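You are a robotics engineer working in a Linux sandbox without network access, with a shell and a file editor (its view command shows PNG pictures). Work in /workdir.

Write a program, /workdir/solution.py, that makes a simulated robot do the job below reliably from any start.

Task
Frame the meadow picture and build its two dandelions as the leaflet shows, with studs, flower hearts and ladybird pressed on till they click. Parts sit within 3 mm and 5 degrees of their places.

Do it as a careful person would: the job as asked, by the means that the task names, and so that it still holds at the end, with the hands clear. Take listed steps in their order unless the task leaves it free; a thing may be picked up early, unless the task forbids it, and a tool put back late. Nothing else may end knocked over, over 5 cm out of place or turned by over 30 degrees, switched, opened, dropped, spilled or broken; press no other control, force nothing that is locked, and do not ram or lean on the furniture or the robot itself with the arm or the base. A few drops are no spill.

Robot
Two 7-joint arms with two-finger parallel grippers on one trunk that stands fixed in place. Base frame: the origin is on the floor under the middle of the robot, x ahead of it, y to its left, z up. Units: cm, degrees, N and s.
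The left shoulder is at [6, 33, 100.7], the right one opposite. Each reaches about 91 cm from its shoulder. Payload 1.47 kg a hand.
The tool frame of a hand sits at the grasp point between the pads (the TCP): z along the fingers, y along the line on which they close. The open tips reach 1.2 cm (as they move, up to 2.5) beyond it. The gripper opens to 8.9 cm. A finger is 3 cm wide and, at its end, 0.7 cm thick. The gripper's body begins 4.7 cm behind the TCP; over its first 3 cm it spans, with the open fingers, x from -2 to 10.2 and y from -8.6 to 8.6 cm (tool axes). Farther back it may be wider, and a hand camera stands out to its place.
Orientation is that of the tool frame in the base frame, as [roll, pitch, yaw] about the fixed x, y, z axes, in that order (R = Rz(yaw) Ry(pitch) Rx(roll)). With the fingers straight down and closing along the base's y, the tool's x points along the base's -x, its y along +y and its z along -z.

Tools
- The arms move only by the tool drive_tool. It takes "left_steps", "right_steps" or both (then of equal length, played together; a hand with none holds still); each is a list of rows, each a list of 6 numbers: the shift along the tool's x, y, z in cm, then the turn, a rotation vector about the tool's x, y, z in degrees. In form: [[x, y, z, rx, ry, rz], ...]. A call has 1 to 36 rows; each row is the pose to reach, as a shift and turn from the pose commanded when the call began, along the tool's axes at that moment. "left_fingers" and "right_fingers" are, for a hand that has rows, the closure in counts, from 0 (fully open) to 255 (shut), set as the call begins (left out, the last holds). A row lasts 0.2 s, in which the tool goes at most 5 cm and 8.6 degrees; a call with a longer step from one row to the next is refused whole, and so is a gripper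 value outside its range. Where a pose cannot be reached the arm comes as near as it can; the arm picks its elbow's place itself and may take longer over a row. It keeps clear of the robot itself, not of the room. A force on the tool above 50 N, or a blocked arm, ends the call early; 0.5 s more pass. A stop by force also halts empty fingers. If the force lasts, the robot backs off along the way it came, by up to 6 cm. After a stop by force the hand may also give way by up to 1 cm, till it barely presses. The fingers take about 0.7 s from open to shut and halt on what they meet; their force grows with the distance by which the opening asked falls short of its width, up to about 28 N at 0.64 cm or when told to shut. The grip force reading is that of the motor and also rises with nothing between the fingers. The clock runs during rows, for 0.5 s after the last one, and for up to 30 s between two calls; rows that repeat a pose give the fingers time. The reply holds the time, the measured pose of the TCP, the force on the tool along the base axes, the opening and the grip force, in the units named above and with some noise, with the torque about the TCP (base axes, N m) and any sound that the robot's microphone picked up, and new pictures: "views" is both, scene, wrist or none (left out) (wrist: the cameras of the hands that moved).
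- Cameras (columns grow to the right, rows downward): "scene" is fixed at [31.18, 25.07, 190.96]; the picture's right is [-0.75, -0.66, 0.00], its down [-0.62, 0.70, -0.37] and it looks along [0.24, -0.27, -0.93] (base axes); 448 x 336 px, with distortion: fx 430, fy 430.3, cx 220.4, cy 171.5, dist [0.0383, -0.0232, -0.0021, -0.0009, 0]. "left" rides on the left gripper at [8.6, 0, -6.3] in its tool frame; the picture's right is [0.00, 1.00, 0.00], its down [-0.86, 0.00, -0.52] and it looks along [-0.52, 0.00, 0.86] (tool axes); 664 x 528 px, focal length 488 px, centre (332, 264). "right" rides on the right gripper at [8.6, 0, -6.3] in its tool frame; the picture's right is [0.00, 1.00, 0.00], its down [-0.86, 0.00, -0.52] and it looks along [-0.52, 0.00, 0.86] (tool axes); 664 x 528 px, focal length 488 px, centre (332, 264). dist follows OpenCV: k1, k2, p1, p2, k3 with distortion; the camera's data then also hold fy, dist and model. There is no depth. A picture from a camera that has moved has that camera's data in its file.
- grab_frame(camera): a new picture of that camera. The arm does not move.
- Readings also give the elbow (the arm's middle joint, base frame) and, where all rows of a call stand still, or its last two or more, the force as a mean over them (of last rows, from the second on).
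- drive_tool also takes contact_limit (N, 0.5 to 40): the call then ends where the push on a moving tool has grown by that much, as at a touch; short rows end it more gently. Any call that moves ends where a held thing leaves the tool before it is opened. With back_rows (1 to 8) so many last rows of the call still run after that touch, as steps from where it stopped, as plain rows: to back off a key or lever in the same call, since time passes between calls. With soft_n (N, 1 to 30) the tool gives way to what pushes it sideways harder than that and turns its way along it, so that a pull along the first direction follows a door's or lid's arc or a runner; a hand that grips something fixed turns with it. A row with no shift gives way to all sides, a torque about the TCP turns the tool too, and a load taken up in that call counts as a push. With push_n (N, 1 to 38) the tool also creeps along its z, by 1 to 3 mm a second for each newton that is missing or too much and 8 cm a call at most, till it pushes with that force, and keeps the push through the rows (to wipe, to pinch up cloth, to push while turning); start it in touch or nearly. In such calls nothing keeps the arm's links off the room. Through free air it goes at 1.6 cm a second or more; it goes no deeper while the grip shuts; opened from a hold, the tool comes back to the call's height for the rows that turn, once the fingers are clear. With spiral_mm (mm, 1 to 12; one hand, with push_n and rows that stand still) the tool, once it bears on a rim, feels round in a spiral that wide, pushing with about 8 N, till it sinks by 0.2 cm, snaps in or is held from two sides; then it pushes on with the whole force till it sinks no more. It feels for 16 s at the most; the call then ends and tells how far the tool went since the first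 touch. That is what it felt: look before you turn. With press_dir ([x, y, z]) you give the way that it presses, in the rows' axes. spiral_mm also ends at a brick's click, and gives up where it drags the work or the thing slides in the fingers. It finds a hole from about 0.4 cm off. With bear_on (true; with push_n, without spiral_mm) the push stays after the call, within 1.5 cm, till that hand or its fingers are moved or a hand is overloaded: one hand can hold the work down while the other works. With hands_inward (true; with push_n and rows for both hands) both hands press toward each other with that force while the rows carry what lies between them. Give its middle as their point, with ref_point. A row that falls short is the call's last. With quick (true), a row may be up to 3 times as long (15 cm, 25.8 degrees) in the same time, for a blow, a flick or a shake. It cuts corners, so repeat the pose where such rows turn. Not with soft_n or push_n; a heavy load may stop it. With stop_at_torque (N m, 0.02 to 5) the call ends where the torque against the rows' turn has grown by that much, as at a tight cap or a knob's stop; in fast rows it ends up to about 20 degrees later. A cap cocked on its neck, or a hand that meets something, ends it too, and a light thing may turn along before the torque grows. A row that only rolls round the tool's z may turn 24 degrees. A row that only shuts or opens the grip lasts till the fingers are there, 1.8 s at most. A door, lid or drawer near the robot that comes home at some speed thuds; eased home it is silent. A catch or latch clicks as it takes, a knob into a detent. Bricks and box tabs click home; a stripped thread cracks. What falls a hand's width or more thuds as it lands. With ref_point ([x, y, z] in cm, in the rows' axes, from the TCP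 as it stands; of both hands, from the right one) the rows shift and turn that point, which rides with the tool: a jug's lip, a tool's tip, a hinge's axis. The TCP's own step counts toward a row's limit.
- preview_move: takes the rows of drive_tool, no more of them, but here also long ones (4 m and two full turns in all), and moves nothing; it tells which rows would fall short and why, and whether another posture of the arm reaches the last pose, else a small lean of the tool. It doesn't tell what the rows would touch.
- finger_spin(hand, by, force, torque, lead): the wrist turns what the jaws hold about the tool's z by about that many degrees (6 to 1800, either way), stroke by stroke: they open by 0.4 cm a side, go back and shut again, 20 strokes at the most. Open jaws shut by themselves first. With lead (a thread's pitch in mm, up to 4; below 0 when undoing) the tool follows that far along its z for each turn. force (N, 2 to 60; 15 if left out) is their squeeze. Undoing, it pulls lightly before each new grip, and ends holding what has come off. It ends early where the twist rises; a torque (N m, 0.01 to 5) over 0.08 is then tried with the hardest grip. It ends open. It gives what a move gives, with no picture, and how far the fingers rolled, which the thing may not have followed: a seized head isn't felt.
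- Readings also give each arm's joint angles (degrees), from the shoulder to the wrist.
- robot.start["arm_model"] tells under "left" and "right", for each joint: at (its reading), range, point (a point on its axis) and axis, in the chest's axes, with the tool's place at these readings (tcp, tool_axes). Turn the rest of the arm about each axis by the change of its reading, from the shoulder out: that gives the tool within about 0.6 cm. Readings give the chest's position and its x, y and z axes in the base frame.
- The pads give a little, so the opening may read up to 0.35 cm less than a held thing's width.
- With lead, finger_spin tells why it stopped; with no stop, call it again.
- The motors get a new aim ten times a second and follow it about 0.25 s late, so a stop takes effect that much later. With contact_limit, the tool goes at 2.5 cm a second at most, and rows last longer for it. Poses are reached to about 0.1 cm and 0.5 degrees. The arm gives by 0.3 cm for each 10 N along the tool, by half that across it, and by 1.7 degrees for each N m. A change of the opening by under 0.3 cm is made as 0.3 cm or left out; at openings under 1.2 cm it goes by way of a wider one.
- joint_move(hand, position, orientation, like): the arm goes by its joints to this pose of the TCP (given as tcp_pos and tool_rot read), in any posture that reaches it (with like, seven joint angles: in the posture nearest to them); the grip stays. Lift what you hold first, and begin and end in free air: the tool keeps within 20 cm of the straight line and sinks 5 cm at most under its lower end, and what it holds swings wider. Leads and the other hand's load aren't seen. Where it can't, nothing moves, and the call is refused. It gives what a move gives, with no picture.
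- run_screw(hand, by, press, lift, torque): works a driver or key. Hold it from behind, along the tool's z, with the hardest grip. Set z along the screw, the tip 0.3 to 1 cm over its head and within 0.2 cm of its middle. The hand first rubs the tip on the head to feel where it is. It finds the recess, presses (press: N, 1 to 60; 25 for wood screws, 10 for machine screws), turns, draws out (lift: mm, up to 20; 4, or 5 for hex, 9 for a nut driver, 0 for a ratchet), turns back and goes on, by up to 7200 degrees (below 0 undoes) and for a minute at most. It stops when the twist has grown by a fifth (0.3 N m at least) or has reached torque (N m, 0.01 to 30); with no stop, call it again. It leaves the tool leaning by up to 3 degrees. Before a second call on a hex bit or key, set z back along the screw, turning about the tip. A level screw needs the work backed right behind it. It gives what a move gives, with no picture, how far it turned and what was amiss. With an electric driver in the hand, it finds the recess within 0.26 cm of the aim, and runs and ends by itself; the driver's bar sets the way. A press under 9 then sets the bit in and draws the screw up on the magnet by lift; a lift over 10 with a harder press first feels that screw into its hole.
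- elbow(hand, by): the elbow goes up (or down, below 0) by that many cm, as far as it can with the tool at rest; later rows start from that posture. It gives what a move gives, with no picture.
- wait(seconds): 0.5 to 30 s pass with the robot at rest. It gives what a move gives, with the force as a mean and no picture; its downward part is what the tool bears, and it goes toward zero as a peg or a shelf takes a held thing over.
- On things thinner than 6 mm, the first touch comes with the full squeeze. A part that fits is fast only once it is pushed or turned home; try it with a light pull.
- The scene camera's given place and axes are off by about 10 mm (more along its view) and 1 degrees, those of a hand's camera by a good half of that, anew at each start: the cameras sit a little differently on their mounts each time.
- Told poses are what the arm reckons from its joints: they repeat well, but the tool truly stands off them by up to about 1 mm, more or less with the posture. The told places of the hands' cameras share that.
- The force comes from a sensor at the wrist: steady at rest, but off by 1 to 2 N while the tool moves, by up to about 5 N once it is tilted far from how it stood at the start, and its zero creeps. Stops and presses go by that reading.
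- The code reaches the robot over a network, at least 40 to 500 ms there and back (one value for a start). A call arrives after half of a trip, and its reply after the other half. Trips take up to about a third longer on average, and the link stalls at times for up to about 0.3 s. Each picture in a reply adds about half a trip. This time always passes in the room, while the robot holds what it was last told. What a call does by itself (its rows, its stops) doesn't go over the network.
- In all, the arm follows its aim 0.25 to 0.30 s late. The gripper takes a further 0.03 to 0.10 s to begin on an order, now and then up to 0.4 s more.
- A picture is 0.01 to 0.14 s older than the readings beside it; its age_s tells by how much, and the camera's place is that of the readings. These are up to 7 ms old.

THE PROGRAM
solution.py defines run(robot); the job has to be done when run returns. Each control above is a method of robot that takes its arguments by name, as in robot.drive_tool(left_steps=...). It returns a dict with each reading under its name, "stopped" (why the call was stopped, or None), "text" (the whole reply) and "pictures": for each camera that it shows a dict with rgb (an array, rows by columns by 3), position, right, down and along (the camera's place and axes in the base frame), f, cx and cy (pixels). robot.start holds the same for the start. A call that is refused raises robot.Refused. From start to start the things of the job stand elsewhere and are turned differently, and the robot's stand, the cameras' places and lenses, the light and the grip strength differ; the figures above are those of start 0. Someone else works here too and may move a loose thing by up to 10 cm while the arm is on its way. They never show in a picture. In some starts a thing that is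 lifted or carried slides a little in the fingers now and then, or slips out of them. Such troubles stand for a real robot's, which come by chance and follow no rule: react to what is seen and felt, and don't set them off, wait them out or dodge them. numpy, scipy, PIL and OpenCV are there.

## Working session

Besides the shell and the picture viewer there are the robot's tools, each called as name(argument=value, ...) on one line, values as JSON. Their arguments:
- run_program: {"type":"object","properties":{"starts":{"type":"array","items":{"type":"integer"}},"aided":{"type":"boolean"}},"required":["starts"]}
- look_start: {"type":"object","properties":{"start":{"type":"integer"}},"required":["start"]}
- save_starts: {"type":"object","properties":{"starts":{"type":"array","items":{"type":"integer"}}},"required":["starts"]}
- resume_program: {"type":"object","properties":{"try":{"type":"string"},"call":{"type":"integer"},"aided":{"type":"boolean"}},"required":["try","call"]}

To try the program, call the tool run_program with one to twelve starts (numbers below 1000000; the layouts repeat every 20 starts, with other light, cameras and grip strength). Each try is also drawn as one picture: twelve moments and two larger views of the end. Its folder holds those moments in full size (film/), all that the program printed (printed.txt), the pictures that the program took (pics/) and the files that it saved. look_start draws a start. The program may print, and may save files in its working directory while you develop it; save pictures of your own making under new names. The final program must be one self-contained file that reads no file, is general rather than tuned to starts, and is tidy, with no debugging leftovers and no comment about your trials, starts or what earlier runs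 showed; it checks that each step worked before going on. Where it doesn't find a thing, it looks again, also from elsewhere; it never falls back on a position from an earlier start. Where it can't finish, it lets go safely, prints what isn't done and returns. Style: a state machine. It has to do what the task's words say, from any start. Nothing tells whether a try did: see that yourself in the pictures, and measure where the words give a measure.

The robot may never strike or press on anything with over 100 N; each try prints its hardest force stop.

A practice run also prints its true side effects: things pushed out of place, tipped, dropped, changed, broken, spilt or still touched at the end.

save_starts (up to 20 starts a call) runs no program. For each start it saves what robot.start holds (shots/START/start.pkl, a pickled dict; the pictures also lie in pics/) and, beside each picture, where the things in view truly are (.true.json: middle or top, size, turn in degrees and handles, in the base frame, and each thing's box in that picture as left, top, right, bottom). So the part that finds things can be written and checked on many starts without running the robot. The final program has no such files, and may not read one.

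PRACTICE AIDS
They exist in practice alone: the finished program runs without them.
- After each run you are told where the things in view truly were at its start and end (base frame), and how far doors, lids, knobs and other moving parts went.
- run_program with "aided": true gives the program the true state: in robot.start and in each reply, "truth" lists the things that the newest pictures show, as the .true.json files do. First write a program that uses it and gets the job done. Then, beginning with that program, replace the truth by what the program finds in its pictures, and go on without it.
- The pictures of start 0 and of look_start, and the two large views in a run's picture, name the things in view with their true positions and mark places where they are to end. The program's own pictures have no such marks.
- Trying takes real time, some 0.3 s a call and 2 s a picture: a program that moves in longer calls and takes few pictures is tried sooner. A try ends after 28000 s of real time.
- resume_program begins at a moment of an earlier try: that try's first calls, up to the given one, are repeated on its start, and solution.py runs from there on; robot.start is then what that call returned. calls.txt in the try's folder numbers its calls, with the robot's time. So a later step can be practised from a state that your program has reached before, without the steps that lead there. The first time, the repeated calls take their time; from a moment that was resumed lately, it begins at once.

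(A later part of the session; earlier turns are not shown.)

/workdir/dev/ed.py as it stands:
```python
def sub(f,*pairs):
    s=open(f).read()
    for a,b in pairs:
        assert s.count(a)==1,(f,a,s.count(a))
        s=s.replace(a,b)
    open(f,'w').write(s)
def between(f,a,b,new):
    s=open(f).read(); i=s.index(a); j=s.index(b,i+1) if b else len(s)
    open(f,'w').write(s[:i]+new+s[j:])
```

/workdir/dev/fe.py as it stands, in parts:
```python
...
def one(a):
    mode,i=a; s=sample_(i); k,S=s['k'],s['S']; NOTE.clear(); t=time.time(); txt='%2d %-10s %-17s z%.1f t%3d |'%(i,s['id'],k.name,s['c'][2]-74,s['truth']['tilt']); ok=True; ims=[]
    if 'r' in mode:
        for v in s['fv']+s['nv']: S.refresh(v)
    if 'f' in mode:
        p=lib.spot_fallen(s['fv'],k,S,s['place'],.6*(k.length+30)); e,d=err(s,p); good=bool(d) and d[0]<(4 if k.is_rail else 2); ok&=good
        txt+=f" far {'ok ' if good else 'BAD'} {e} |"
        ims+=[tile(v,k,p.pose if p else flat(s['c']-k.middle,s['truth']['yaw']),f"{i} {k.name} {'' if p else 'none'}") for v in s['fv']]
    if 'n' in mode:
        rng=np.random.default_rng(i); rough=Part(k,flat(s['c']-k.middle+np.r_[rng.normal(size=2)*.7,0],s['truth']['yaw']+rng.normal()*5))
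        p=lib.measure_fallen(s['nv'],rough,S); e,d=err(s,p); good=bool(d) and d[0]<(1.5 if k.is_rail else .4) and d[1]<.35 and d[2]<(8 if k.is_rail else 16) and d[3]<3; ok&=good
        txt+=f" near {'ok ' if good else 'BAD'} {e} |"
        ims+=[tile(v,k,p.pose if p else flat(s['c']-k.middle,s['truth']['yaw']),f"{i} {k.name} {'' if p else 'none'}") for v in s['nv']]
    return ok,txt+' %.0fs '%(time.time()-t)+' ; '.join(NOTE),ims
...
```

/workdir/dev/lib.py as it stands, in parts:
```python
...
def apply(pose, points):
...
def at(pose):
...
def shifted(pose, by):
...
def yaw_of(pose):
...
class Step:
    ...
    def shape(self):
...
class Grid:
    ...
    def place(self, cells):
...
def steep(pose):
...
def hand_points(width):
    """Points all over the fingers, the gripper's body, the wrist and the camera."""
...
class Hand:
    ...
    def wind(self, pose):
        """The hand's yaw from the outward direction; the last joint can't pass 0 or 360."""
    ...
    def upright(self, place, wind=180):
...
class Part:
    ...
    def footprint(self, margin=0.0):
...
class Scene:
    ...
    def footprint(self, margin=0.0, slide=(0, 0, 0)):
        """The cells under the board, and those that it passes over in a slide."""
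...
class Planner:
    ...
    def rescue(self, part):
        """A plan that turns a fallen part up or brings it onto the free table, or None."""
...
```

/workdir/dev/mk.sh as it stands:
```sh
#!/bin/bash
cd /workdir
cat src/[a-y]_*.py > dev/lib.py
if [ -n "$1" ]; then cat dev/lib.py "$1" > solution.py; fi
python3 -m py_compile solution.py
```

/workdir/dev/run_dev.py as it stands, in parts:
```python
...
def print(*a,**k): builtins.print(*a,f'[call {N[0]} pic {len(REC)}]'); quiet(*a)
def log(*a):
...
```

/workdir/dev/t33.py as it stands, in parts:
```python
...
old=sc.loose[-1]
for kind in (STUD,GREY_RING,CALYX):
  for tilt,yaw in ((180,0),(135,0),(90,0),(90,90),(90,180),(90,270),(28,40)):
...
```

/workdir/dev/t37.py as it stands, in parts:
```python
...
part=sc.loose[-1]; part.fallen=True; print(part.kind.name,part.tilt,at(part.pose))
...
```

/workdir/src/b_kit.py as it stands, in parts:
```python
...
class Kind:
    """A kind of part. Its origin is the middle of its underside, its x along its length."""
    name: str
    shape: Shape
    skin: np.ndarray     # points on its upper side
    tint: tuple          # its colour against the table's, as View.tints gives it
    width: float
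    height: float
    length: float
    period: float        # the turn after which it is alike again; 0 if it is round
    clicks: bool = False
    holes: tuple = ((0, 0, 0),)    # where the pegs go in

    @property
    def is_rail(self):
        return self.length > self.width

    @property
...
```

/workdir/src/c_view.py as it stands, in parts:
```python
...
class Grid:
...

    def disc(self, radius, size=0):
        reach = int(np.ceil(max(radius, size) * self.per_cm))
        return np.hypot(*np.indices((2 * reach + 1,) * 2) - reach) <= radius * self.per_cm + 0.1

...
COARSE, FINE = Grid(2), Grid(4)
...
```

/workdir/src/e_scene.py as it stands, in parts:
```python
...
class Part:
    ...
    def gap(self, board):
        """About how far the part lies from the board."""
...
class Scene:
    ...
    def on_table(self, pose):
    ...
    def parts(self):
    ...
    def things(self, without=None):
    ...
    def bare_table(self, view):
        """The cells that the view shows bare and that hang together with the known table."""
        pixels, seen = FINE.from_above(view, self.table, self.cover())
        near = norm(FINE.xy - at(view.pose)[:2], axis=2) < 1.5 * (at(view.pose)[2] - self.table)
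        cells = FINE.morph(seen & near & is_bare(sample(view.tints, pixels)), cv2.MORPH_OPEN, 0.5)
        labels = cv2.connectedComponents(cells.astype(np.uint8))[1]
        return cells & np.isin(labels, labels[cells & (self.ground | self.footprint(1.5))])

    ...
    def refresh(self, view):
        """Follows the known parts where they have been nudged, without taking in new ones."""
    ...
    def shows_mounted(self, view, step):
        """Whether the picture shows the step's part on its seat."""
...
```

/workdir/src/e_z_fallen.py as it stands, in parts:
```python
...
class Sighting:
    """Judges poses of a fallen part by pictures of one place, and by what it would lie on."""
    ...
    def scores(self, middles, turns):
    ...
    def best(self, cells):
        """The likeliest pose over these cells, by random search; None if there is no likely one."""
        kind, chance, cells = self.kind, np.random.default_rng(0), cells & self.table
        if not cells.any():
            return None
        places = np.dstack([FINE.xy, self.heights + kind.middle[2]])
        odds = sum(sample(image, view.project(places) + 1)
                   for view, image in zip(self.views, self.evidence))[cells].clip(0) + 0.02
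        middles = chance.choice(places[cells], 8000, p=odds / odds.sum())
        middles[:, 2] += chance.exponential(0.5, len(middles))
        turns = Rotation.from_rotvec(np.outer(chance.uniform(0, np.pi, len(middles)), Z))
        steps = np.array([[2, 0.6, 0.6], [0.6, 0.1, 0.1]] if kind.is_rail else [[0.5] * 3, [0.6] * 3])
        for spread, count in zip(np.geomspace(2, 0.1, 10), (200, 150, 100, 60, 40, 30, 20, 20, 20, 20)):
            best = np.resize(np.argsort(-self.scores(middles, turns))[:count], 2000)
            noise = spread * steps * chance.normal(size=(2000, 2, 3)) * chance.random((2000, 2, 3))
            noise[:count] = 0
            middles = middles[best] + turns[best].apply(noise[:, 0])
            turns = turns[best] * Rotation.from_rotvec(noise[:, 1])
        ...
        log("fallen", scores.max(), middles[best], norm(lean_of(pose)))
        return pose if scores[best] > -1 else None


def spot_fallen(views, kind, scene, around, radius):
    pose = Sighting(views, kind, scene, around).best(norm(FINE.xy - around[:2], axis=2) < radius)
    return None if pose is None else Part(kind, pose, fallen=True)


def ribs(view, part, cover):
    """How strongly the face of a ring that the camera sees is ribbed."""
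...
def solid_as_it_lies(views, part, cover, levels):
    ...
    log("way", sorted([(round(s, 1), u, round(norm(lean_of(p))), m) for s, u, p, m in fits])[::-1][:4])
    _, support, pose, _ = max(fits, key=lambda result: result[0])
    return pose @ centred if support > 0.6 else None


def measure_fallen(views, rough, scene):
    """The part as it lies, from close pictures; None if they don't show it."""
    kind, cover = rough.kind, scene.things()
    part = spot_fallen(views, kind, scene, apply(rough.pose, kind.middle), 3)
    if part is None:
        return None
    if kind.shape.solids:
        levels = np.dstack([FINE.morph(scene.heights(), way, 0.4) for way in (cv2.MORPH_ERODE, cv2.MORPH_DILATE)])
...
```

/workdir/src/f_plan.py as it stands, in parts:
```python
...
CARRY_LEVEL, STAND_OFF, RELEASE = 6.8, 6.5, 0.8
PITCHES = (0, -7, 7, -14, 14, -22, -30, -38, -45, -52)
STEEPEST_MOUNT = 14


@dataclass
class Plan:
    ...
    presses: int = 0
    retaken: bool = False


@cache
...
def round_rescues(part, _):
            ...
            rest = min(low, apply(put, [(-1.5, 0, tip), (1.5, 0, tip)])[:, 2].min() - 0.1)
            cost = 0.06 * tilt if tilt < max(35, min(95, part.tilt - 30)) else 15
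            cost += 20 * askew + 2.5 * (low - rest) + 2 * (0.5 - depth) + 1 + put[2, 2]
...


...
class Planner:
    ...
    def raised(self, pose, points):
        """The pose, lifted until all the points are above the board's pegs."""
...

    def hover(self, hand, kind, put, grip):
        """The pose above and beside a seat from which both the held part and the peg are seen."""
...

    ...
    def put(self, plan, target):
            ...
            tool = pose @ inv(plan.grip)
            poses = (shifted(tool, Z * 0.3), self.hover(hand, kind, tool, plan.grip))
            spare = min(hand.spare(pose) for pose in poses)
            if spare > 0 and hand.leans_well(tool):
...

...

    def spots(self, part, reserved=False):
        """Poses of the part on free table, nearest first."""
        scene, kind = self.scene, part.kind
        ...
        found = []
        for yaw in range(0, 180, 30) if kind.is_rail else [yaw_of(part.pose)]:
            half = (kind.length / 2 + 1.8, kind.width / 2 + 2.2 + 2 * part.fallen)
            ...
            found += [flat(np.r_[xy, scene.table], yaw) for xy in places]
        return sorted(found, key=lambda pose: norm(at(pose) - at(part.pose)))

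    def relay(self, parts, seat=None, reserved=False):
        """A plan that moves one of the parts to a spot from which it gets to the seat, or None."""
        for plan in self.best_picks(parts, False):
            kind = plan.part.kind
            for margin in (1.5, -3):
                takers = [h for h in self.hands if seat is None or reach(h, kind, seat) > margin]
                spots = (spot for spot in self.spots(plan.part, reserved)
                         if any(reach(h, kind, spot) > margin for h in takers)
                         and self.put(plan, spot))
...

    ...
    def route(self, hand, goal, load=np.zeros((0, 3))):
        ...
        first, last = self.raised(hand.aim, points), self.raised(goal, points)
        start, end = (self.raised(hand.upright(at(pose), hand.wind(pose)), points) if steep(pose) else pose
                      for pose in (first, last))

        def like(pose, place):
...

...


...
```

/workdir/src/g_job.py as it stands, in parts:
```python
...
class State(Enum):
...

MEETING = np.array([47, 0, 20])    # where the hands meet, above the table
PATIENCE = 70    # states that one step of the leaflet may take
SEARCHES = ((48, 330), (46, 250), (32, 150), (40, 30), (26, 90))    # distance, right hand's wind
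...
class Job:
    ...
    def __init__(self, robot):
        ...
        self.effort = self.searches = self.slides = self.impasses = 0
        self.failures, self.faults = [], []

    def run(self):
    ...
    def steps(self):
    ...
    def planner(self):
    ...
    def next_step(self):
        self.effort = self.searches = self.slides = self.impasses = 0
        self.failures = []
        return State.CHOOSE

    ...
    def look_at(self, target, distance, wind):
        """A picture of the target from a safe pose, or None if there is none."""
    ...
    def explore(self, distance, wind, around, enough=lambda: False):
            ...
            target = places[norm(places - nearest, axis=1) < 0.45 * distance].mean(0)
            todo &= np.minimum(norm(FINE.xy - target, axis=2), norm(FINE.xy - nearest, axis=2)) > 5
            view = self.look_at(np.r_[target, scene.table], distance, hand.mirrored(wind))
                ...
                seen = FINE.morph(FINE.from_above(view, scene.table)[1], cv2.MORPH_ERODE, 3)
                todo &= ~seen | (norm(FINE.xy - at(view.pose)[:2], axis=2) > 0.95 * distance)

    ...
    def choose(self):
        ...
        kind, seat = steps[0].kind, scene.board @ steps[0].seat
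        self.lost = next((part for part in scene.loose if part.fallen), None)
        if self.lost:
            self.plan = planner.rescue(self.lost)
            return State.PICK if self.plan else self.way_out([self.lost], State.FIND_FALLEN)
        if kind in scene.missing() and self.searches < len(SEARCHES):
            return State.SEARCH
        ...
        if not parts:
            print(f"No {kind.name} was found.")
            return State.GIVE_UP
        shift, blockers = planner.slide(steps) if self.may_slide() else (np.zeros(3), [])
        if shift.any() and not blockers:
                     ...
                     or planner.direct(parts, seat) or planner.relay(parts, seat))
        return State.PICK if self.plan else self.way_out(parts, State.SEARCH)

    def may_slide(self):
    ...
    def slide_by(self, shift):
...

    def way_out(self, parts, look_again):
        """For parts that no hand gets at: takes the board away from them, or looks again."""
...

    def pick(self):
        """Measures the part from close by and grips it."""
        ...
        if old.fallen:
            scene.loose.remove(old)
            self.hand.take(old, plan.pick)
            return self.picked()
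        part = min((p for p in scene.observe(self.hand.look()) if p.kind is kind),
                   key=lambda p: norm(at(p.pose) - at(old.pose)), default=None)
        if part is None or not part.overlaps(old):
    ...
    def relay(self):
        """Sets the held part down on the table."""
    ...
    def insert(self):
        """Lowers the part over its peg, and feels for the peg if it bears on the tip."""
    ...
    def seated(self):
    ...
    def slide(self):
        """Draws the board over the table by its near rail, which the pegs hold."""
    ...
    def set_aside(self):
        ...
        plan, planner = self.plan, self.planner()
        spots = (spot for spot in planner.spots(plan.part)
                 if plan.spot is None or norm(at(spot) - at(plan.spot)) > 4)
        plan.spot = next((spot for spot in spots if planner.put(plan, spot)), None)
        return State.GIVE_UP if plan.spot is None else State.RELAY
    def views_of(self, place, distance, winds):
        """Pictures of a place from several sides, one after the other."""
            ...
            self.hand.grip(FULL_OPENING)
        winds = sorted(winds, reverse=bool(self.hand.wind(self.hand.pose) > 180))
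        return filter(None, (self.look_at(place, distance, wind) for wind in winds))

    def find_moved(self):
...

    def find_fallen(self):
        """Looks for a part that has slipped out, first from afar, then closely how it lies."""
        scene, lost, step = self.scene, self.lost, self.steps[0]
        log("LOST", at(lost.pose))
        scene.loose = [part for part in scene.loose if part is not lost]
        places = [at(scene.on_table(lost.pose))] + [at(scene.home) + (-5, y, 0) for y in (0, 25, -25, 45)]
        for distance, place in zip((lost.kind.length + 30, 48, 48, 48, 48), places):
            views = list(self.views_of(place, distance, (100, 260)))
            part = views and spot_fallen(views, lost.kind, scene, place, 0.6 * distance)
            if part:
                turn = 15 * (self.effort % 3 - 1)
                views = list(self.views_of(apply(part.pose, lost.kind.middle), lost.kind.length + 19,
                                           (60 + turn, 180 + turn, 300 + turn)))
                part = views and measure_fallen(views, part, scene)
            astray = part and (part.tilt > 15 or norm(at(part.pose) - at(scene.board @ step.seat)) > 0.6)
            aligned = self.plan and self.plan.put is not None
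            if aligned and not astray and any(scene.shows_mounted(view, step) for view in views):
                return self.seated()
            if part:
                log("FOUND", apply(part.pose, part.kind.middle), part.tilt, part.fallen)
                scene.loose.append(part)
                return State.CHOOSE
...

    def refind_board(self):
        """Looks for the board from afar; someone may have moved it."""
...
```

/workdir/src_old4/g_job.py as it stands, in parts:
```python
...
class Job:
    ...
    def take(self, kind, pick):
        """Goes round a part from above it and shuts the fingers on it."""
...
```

```bash
cd /workdir && export OMP_NUM_THREADS=1 OPENBLAS_NUM_THREADS=1 && python3 - <<'E'
import sys; sys.path.insert(0,'dev')
from ed import *
f='src/f_plan.py'
sub(f,
("STEEPEST_MOUNT = 14\n","STEEPEST_MOUNT = 14\nNO_TURN_COST = 15    # of a rescue that leaves a part the wrong way up\n"),
("    retaken: bool = False\n","    retaken: bool = False\n    bad_spots: list = field(default_factory=list)\n"),
("min(95, part.tilt - 30)) else 15","min(100, part.tilt - 30)) else NO_TURN_COST"),
("""            poses = (shifted(tool, Z * 0.3), self.hover(hand, kind, tool, plan.grip))
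""","""            poses = [shifted(tool, Z * 0.3), self.hover(hand, kind, tool, plan.grip)]
            poses += [self.stood_up(hand, tool, hand_points(0))] * steep(tool)
"""),
("""    def hover(self, hand""",'''    def stood_up(self, hand, pose, points):
        """The upright, raised pose from which the hand gets into a steep one."""
        return self.raised(hand.upright(at(pose), hand.wind(pose)), points)

    def hover(self, hand'''),
("""        start, end = (self.raised(hand.upright(at(pose), hand.wind(pose)), points) if steep(pose) else pose
                      for pose in (first, last))
""","""        start, end = (self.stood_up(hand, pose, points) if steep(pose) else pose for pose in (first, last))
"""),
('''    def spots(self, part, reserved=False):
        """Poses of the part on free table, nearest first."""''','''    def spots(self, part, near, reserved=False):
        """Poses of the part on free table, in the order of their distance from a place."""'''),
("        for yaw in range(0, 180, 30) if kind.is_rail else [yaw_of(part.pose)]:","        for yaw in range(0, kind.period or 1, 30):"),
("key=lambda pose: norm(at(pose) - at(part.pose)))\n\n    def relay","key=lambda pose: norm(at(pose)[:2] - near[:2]))\n\n    def relay"),
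("""            kind = plan.part.kind
            for margin in (1.5, -3):
""","""            kind, near, barred = plan.part.kind, at(plan.part.pose), reserved
            if plan.cost > NO_TURN_COST:
                near, barred = MEETING + Y * 15 * plan.hand.side, reserved | plan.part.footprint(2)
            for margin in (1.5, -3):
"""),
("self.spots(plan.part, reserved)\n","self.spots(plan.part, near, barred)\n"),
("PITCHES = (","MEETING = np.array([47, 0, 20])    # where the hands meet, above the table\nPITCHES = ("),
)
f='src/g_job.py'
sub(f,
("MEETING = np.array([47, 0, 20])    # where the hands meet, above the table\n",""),
("""        spots = (spot for spot in planner.spots(plan.part)
                 if plan.spot is None or norm(at(spot) - at(plan.spot)) > 4)
""","""        plan.bad_spots += [] if plan.spot is None else [plan.spot]
        spots = (spot for spot in planner.spots(plan.part, at(plan.part.pose))
                 if all(norm(at(spot) - at(bad)) > 5 for bad in plan.bad_spots))
"""))
sub('src/b_kit.py',("    period: float        #","    period: int          #"))
E
dev/mk.sh; sed -i 's/for kind in (STUD,GREY_RING,CALYX)/for kind in (LADYBIRD,STUD,CALYX)/' dev/t33.py; python3 dev/t37.py; python3 dev/t33.py
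```

```text
stud 85.62346512826406 [ 40.35923199 -42.18593318  74.86109493]
3.9271639019436466 [ 40.         -41.          74.01696705] 85.52165194699197 70.0 2.9738210368786113
[(1, np.float64(10.0), 78), (1, np.float64(9.6), 80), (2, np.float64(9.1), 83), (2, np.float64(8.5), 86)]
[(2, np.float64(8.7), 86), (3, np.float64(8.6), 86), (3, np.float64(8.2), 86), (3, np.float64(7.6), 86), (3, np.float64(6.8), 86), (3, np.float64(5.7), 86), (3, np.float64(4.5), 86), (3, np.float64(3.0), 86), (3, np.float64(1.4), 86)]
ladybird 180 0 right cost 6.1 pick lean 22 wind 316 put lean 70 end tilt 88 drop 0.00 [ 44. -13.] 3.4s
ladybird 135 0 right cost 3.8 pick lean 30 wind 50 put lean 70 end tilt 37 drop 0.00 [ 44. -13.] 1.5s
ladybird 90 0 right cost 1.7 pick lean 14 wind 64 put lean 70 end tilt 6 drop 0.23 [ 44. -13.] 2.1s
ladybird 90 90 right cost 1.6 pick lean 14 wind 153 put lean 70 end tilt 6 drop 0.23 [ 44. -13.] 2.0s
ladybird 90 180 right cost 1.7 pick lean 14 wind 240 put lean 70 end tilt 6 drop 0.23 [ 44. -13.] 2.1s
ladybird 90 270 right cost 1.7 pick lean 14 wind 331 put lean 70 end tilt 6 drop 0.23 [ 44. -13.] 2.1s
ladybird 28 40 right cost 0.6 pick lean 14 wind 104 put lean 14 end tilt 0 drop 0.00 [ 44. -13.] 1.8s
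stud 180 0 right cost 6.9 pick lean 14 wind 182 put lean 70 end tilt 96 drop 0.00 [ 44. -13.] 3.4s
stud 135 0 right cost 3.8 pick lean 14 wind 64 put lean 70 end tilt 51 drop 0.00 [ 44. -13.] 1.4s
stud 90 0 right cost 2.0 pick lean 14 wind 65 put lean 70 end tilt 6 drop 0.16 [ 44. -13.] 1.9s
stud 90 90 right cost 1.9 pick lean 14 wind 153 put lean 70 end tilt 6 drop 0.16 [ 44. -13.] 2.0s
stud 90 180 right cost 2.0 pick lean 14 wind 240 put lean 70 end tilt 6 drop 0.16 [ 44. -13.] 2.2s
stud 90 270 right cost 2.1 pick lean 22 wind 331 put lean 58 end tilt 10 drop 0.02 [ 44. -13.] 2.5s
stud 28 40 right cost 0.6 pick lean 14 wind 104 put lean 14 end tilt 0 drop -0.00 [ 44. -13.] 1.8s
calyx 180 0 right cost 5.6 pick lean 30 wind 47 put lean 70 end tilt 80 drop 0.00 [42.  1.] 3.1s
calyx 135 0 right cost 3.0 pick lean 30 wind 49 put lean 70 end tilt 37 drop 0.00 [42.  1.] 1.3s
calyx 90 0 right cost 1.5 pick lean 30 wind 49 put lean 58 end tilt 15 drop 0.00 [42.  1.] 1.3s
calyx 90 90 right cost 1.5 pick lean 14 wind 153 put lean 70 end tilt 6 drop 0.20 [42.  1.] 1.3s
calyx 90 180 left cost 1.5 pick lean 30 wind 319 put lean 45 end tilt 15 drop 0.00 [42.  1.] 1.3s
calyx 90 270 right cost 1.4 pick lean 22 wind 331 put lean 58 end tilt 10 drop 0.05 [42.  1.] 1.6s
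calyx 28 40 right cost 0.6 pick lean 14 wind 119 put lean 14 end tilt 7 drop 0.05 [42.  1.] 1.8s
```

```bash
cd /workdir && export OMP_NUM_THREADS=1 OPENBLAS_NUM_THREADS=1 && python3 - <<'E'
import sys; sys.path.insert(0,'dev')
from ed import *
f='src/e_z_fallen.py'
sub(f,
("return pose if scores[best] > -1 else None","return pose if scores[best] > (0.04 if kind.shape.solids else 0.14) else None"),
('''def spot_fallen(views, kind, scene, around, radius):
    pose = Sighting(views, kind, scene, around).best(norm(FINE.xy - around[:2], axis=2) < radius)
    return None if pose is None else Part(kind, pose, fallen=True)


''',''),
("    _, support, pose, _ = max(fits, key=lambda result: result[0])\n    return pose @ centred if support > 0.6 else None",
 "    score, support, pose, _ = max(fits, key=lambda result: result[0])\n    return pose @ centred if support > 0.6 and score > (7 if kind.is_rail else 3) else None"),
('''def measure_fallen(views, rough, scene):
    """The part as it lies, from close pictures; None if they don't show it."""
    kind, cover = rough.kind, scene.things()
    part = spot_fallen(views, kind, scene, apply(rough.pose, kind.middle), 3)
    if part is None:
        return None
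''','''def measure_fallen(views, kind, scene, around):
    """The part as it lies, from close pictures of a place; None if they don't show it."""
    pose = Sighting(views, kind, scene, around).best(FINE.within(3, around))
    if pose is None:
        return None
    part, cover = Part(kind, pose), scene.things()
'''),
("""        kind, chance, cells = self.kind, np.random.default_rng(0), cells & self.table
        if not cells.any():
""","""        kind, chance, cells = self.kind, np.random.default_rng(0), cells & self.table
        if not self.views or not cells.any():
"""))
sub('src/c_view.py',("    def disc(self, radius","""    def within(self, radius, place):
        return norm(self.xy - place[:2], axis=2) < radius

    def disc(self, radius"""))
sub('src/e_scene.py',("near = norm(FINE.xy - at(view.pose)[:2], axis=2) < 1.5 * (at(view.pose)[2] - self.table)","near = FINE.within(1.5 * (at(view.pose)[2] - self.table), at(view.pose))"))
f='src/g_job.py'
sub(f,
("todo &= np.minimum(norm(FINE.xy - target, axis=2), norm(FINE.xy - nearest, axis=2)) > 5","todo &= ~FINE.within(5, target) & ~FINE.within(5, nearest)"),
("todo &= ~seen | (norm(FINE.xy - at(view.pose)[:2], axis=2) > 0.95 * distance)","todo &= ~(seen & FINE.within(0.95 * distance, at(view.pose)))"),
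("        self.failures, self.faults = [], []\n","        self.failures, self.misses, self.faults = [], [], []\n"),
("        self.failures = []\n        return State.CHOOSE","        self.failures, self.misses = [], []\n        return State.CHOOSE"),
("""        self.lost = next((part for part in scene.loose if part.fallen), None)
        if self.lost:
            self.plan = planner.rescue(self.lost)
            return State.PICK if self.plan else self.way_out([self.lost], State.FIND_FALLEN)
""","""        fallen = [part for part in scene.loose if part.fallen]
        if fallen:
            self.plan = planner.rescue(fallen[0])
            return State.PICK if self.plan else self.way_out(fallen[:1])
"""),
("""            print(f"No {kind.name} was found.")
            return State.GIVE_UP
""","""            print(f"No {kind.name} was found.")
            return self.look_again(Part(kind, scene.board, fallen=True))
"""),
("self.way_out(parts, State.SEARCH)","self.way_out(parts)"),
("""            scene.loose.remove(old)
            self.hand.take(old, plan.pick)
""","""            scene.loose.remove(old)
            self.misses.append(apply(old.pose, kind.middle))
            self.hand.take(old, plan.pick)
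            self.misses.pop()
"""),
("""        winds = sorted(winds, reverse=bool(self.hand.wind(self.hand.pose) > 180))
        return filter(None, (self.look_at(place, distance, wind) for wind in winds))
""",'''        turn = 30 * (self.effort % 3 - 1)
        winds = sorted(winds, reverse=bool(self.hand.wind(self.hand.pose) > 180))
        return filter(None, (self.look_at(place, distance, wind + turn) for wind in winds))

    def study(self, place, distance, winds):
        """All those pictures; they also show which known parts have been nudged."""
        views = list(self.views_of(place, distance, winds))
        for view in views:
            self.scene.refresh(view)
        return views

    def look_closely(self, kind, place):
        """Close pictures of a place, and the fallen part that they show there or None."""
        views = self.study(place, kind.length + 19, (60, 180, 300))
        return views, measure_fallen(views, kind, self.scene, place)

    def look_round(self, kind, place, distance):
        """The fallen part near a place, or None. Where two grips found nothing, it is not."""
        sighting = Sighting(self.study(place, distance, (100, 260)), kind, self.scene, place)
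        cells = FINE.within(0.6 * distance, place) & (sum(FINE.within(2, miss) for miss in self.misses) < 2)
        for _ in range(2):
            pose = sighting.best(cells)
            if pose is None:
                break
            part = self.look_closely(kind, apply(pose, kind.middle))[1]
            if part:
                return part
            cells &= ~Part(kind, pose).footprint(1.5)
        return None
'''),
)
between(f,"    def way_out(self","    def pick(self)",'''    def way_out(self, parts):
        """For parts that no hand gets at: takes the board or a neighbour away, or looks again."""
        scene, planner = self.scene, self.planner()
        print(f"No way was found to take the {parts[0].kind.name}.")
        beside = [part for part in parts if -0.5 < part.gap(scene.board) < 3.5]
        if beside and self.may_slide():
            shift, blockers = planner.slide(self.steps, beside)
            if shift.any() and not blockers:
                return self.slide_by(shift)
        around = parts[0].footprint(3)
        neighbours = [p for p in scene.loose if p is not parts[0] and around[p.footprint()].any()]
        self.plan = planner.relay(neighbours, reserved=around) if self.impasses else None
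        return State.PICK if self.plan else self.look_again(parts[0])

    def look_again(self, part):
        self.lost, self.misses = part, []
        self.impasses += 1
        return State.GIVE_UP if self.impasses > 3 else State.FIND_FALLEN if part.fallen else State.FIND_MOVED

''')
between(f,"    def find_fallen(self)","    def refind_board(self)",'''    def find_fallen(self):
        """Looks for a part that has slipped out: on its peg, below the hand, then all over."""
        scene, lost, kind, step = self.scene, self.lost, self.lost.kind, self.steps[0]
        log("LOST", at(lost.pose))
        scene.loose = [part for part in scene.loose if part is not lost]
        seat, part = at(scene.board @ step.seat), None
        if self.plan and self.plan.put is not None and norm((at(lost.pose) - seat)[:2]) < 1.5:
            views, part = self.look_closely(kind, seat + kind.middle)
            astray = part and (part.tilt > 15 or norm(at(part.pose) - seat) > 0.6)
            if not astray and any(scene.shows_mounted(view, step) for view in views):
                return self.seated()
        part = part or self.look_round(kind, at(scene.on_table(lost.pose)), kind.length + 30)
        for y in (0, 25, -25, 45):
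            part = part or self.look_round(kind, at(scene.home) + (-5, y, 0), 48)
        if part is None:
            return State.SEARCH
        log("FOUND", apply(part.pose, part.kind.middle), part.tilt, part.fallen)
        scene.loose.append(part)
        return State.CHOOSE

''')
sub('dev/fe.py',("p=lib.spot_fallen(s['fv'],k,S,s['place'],.6*(k.length+30));","p=lib.Sighting(s['fv'],k,S,s['place']).best(FINE.within(.6*(k.length+30),s['place'])); p=None if p is None else Part(k,p);"),("lib.measure_fallen(s['nv'],rough,S)","lib.measure_fallen(s['nv'],k,S,apply(rough.pose,k.middle))"))
E
dev/mk.sh dev/run_dev.py; python3 dev/fe.py nr
```

```text
42 7:42       short rail        z1.9 t  8 | near BAD 17.7 dz -0.9 tilt 179 y  6 | 16s fallen 0.56 [46.88, -1.9, 75.04] 4.65 ; way [[10.3, 0.75, 179.0, 0.01], [9.2, 0.71, 1.0, 0.02], [9.1, 0.7, 1.0, 0.02], [8.8, 0.7, 179.0, 0.0]]
52 8:67       grey small ring   z3.9 t 19 | near BAD  0.3 dz  0.2 tilt  36 y  0 | 8s fallen 0.29 [70.44, 12.18, 78.11] 143.92 ; ribs [6.3, 6.45]
75 of 77 bad: 42 52
```

```bash
cd /workdir && dev/mk.sh dev/run_dev.py; echo "SEED=1; CHANCE=lambda k:.12 if k is STUD else .3; ALONG=.4; LEAN=(0,30)" >> solution.py; cat dev/slip2.py >> solution.py; python3 -m py_compile solution.py
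```

```text
(no output)
```

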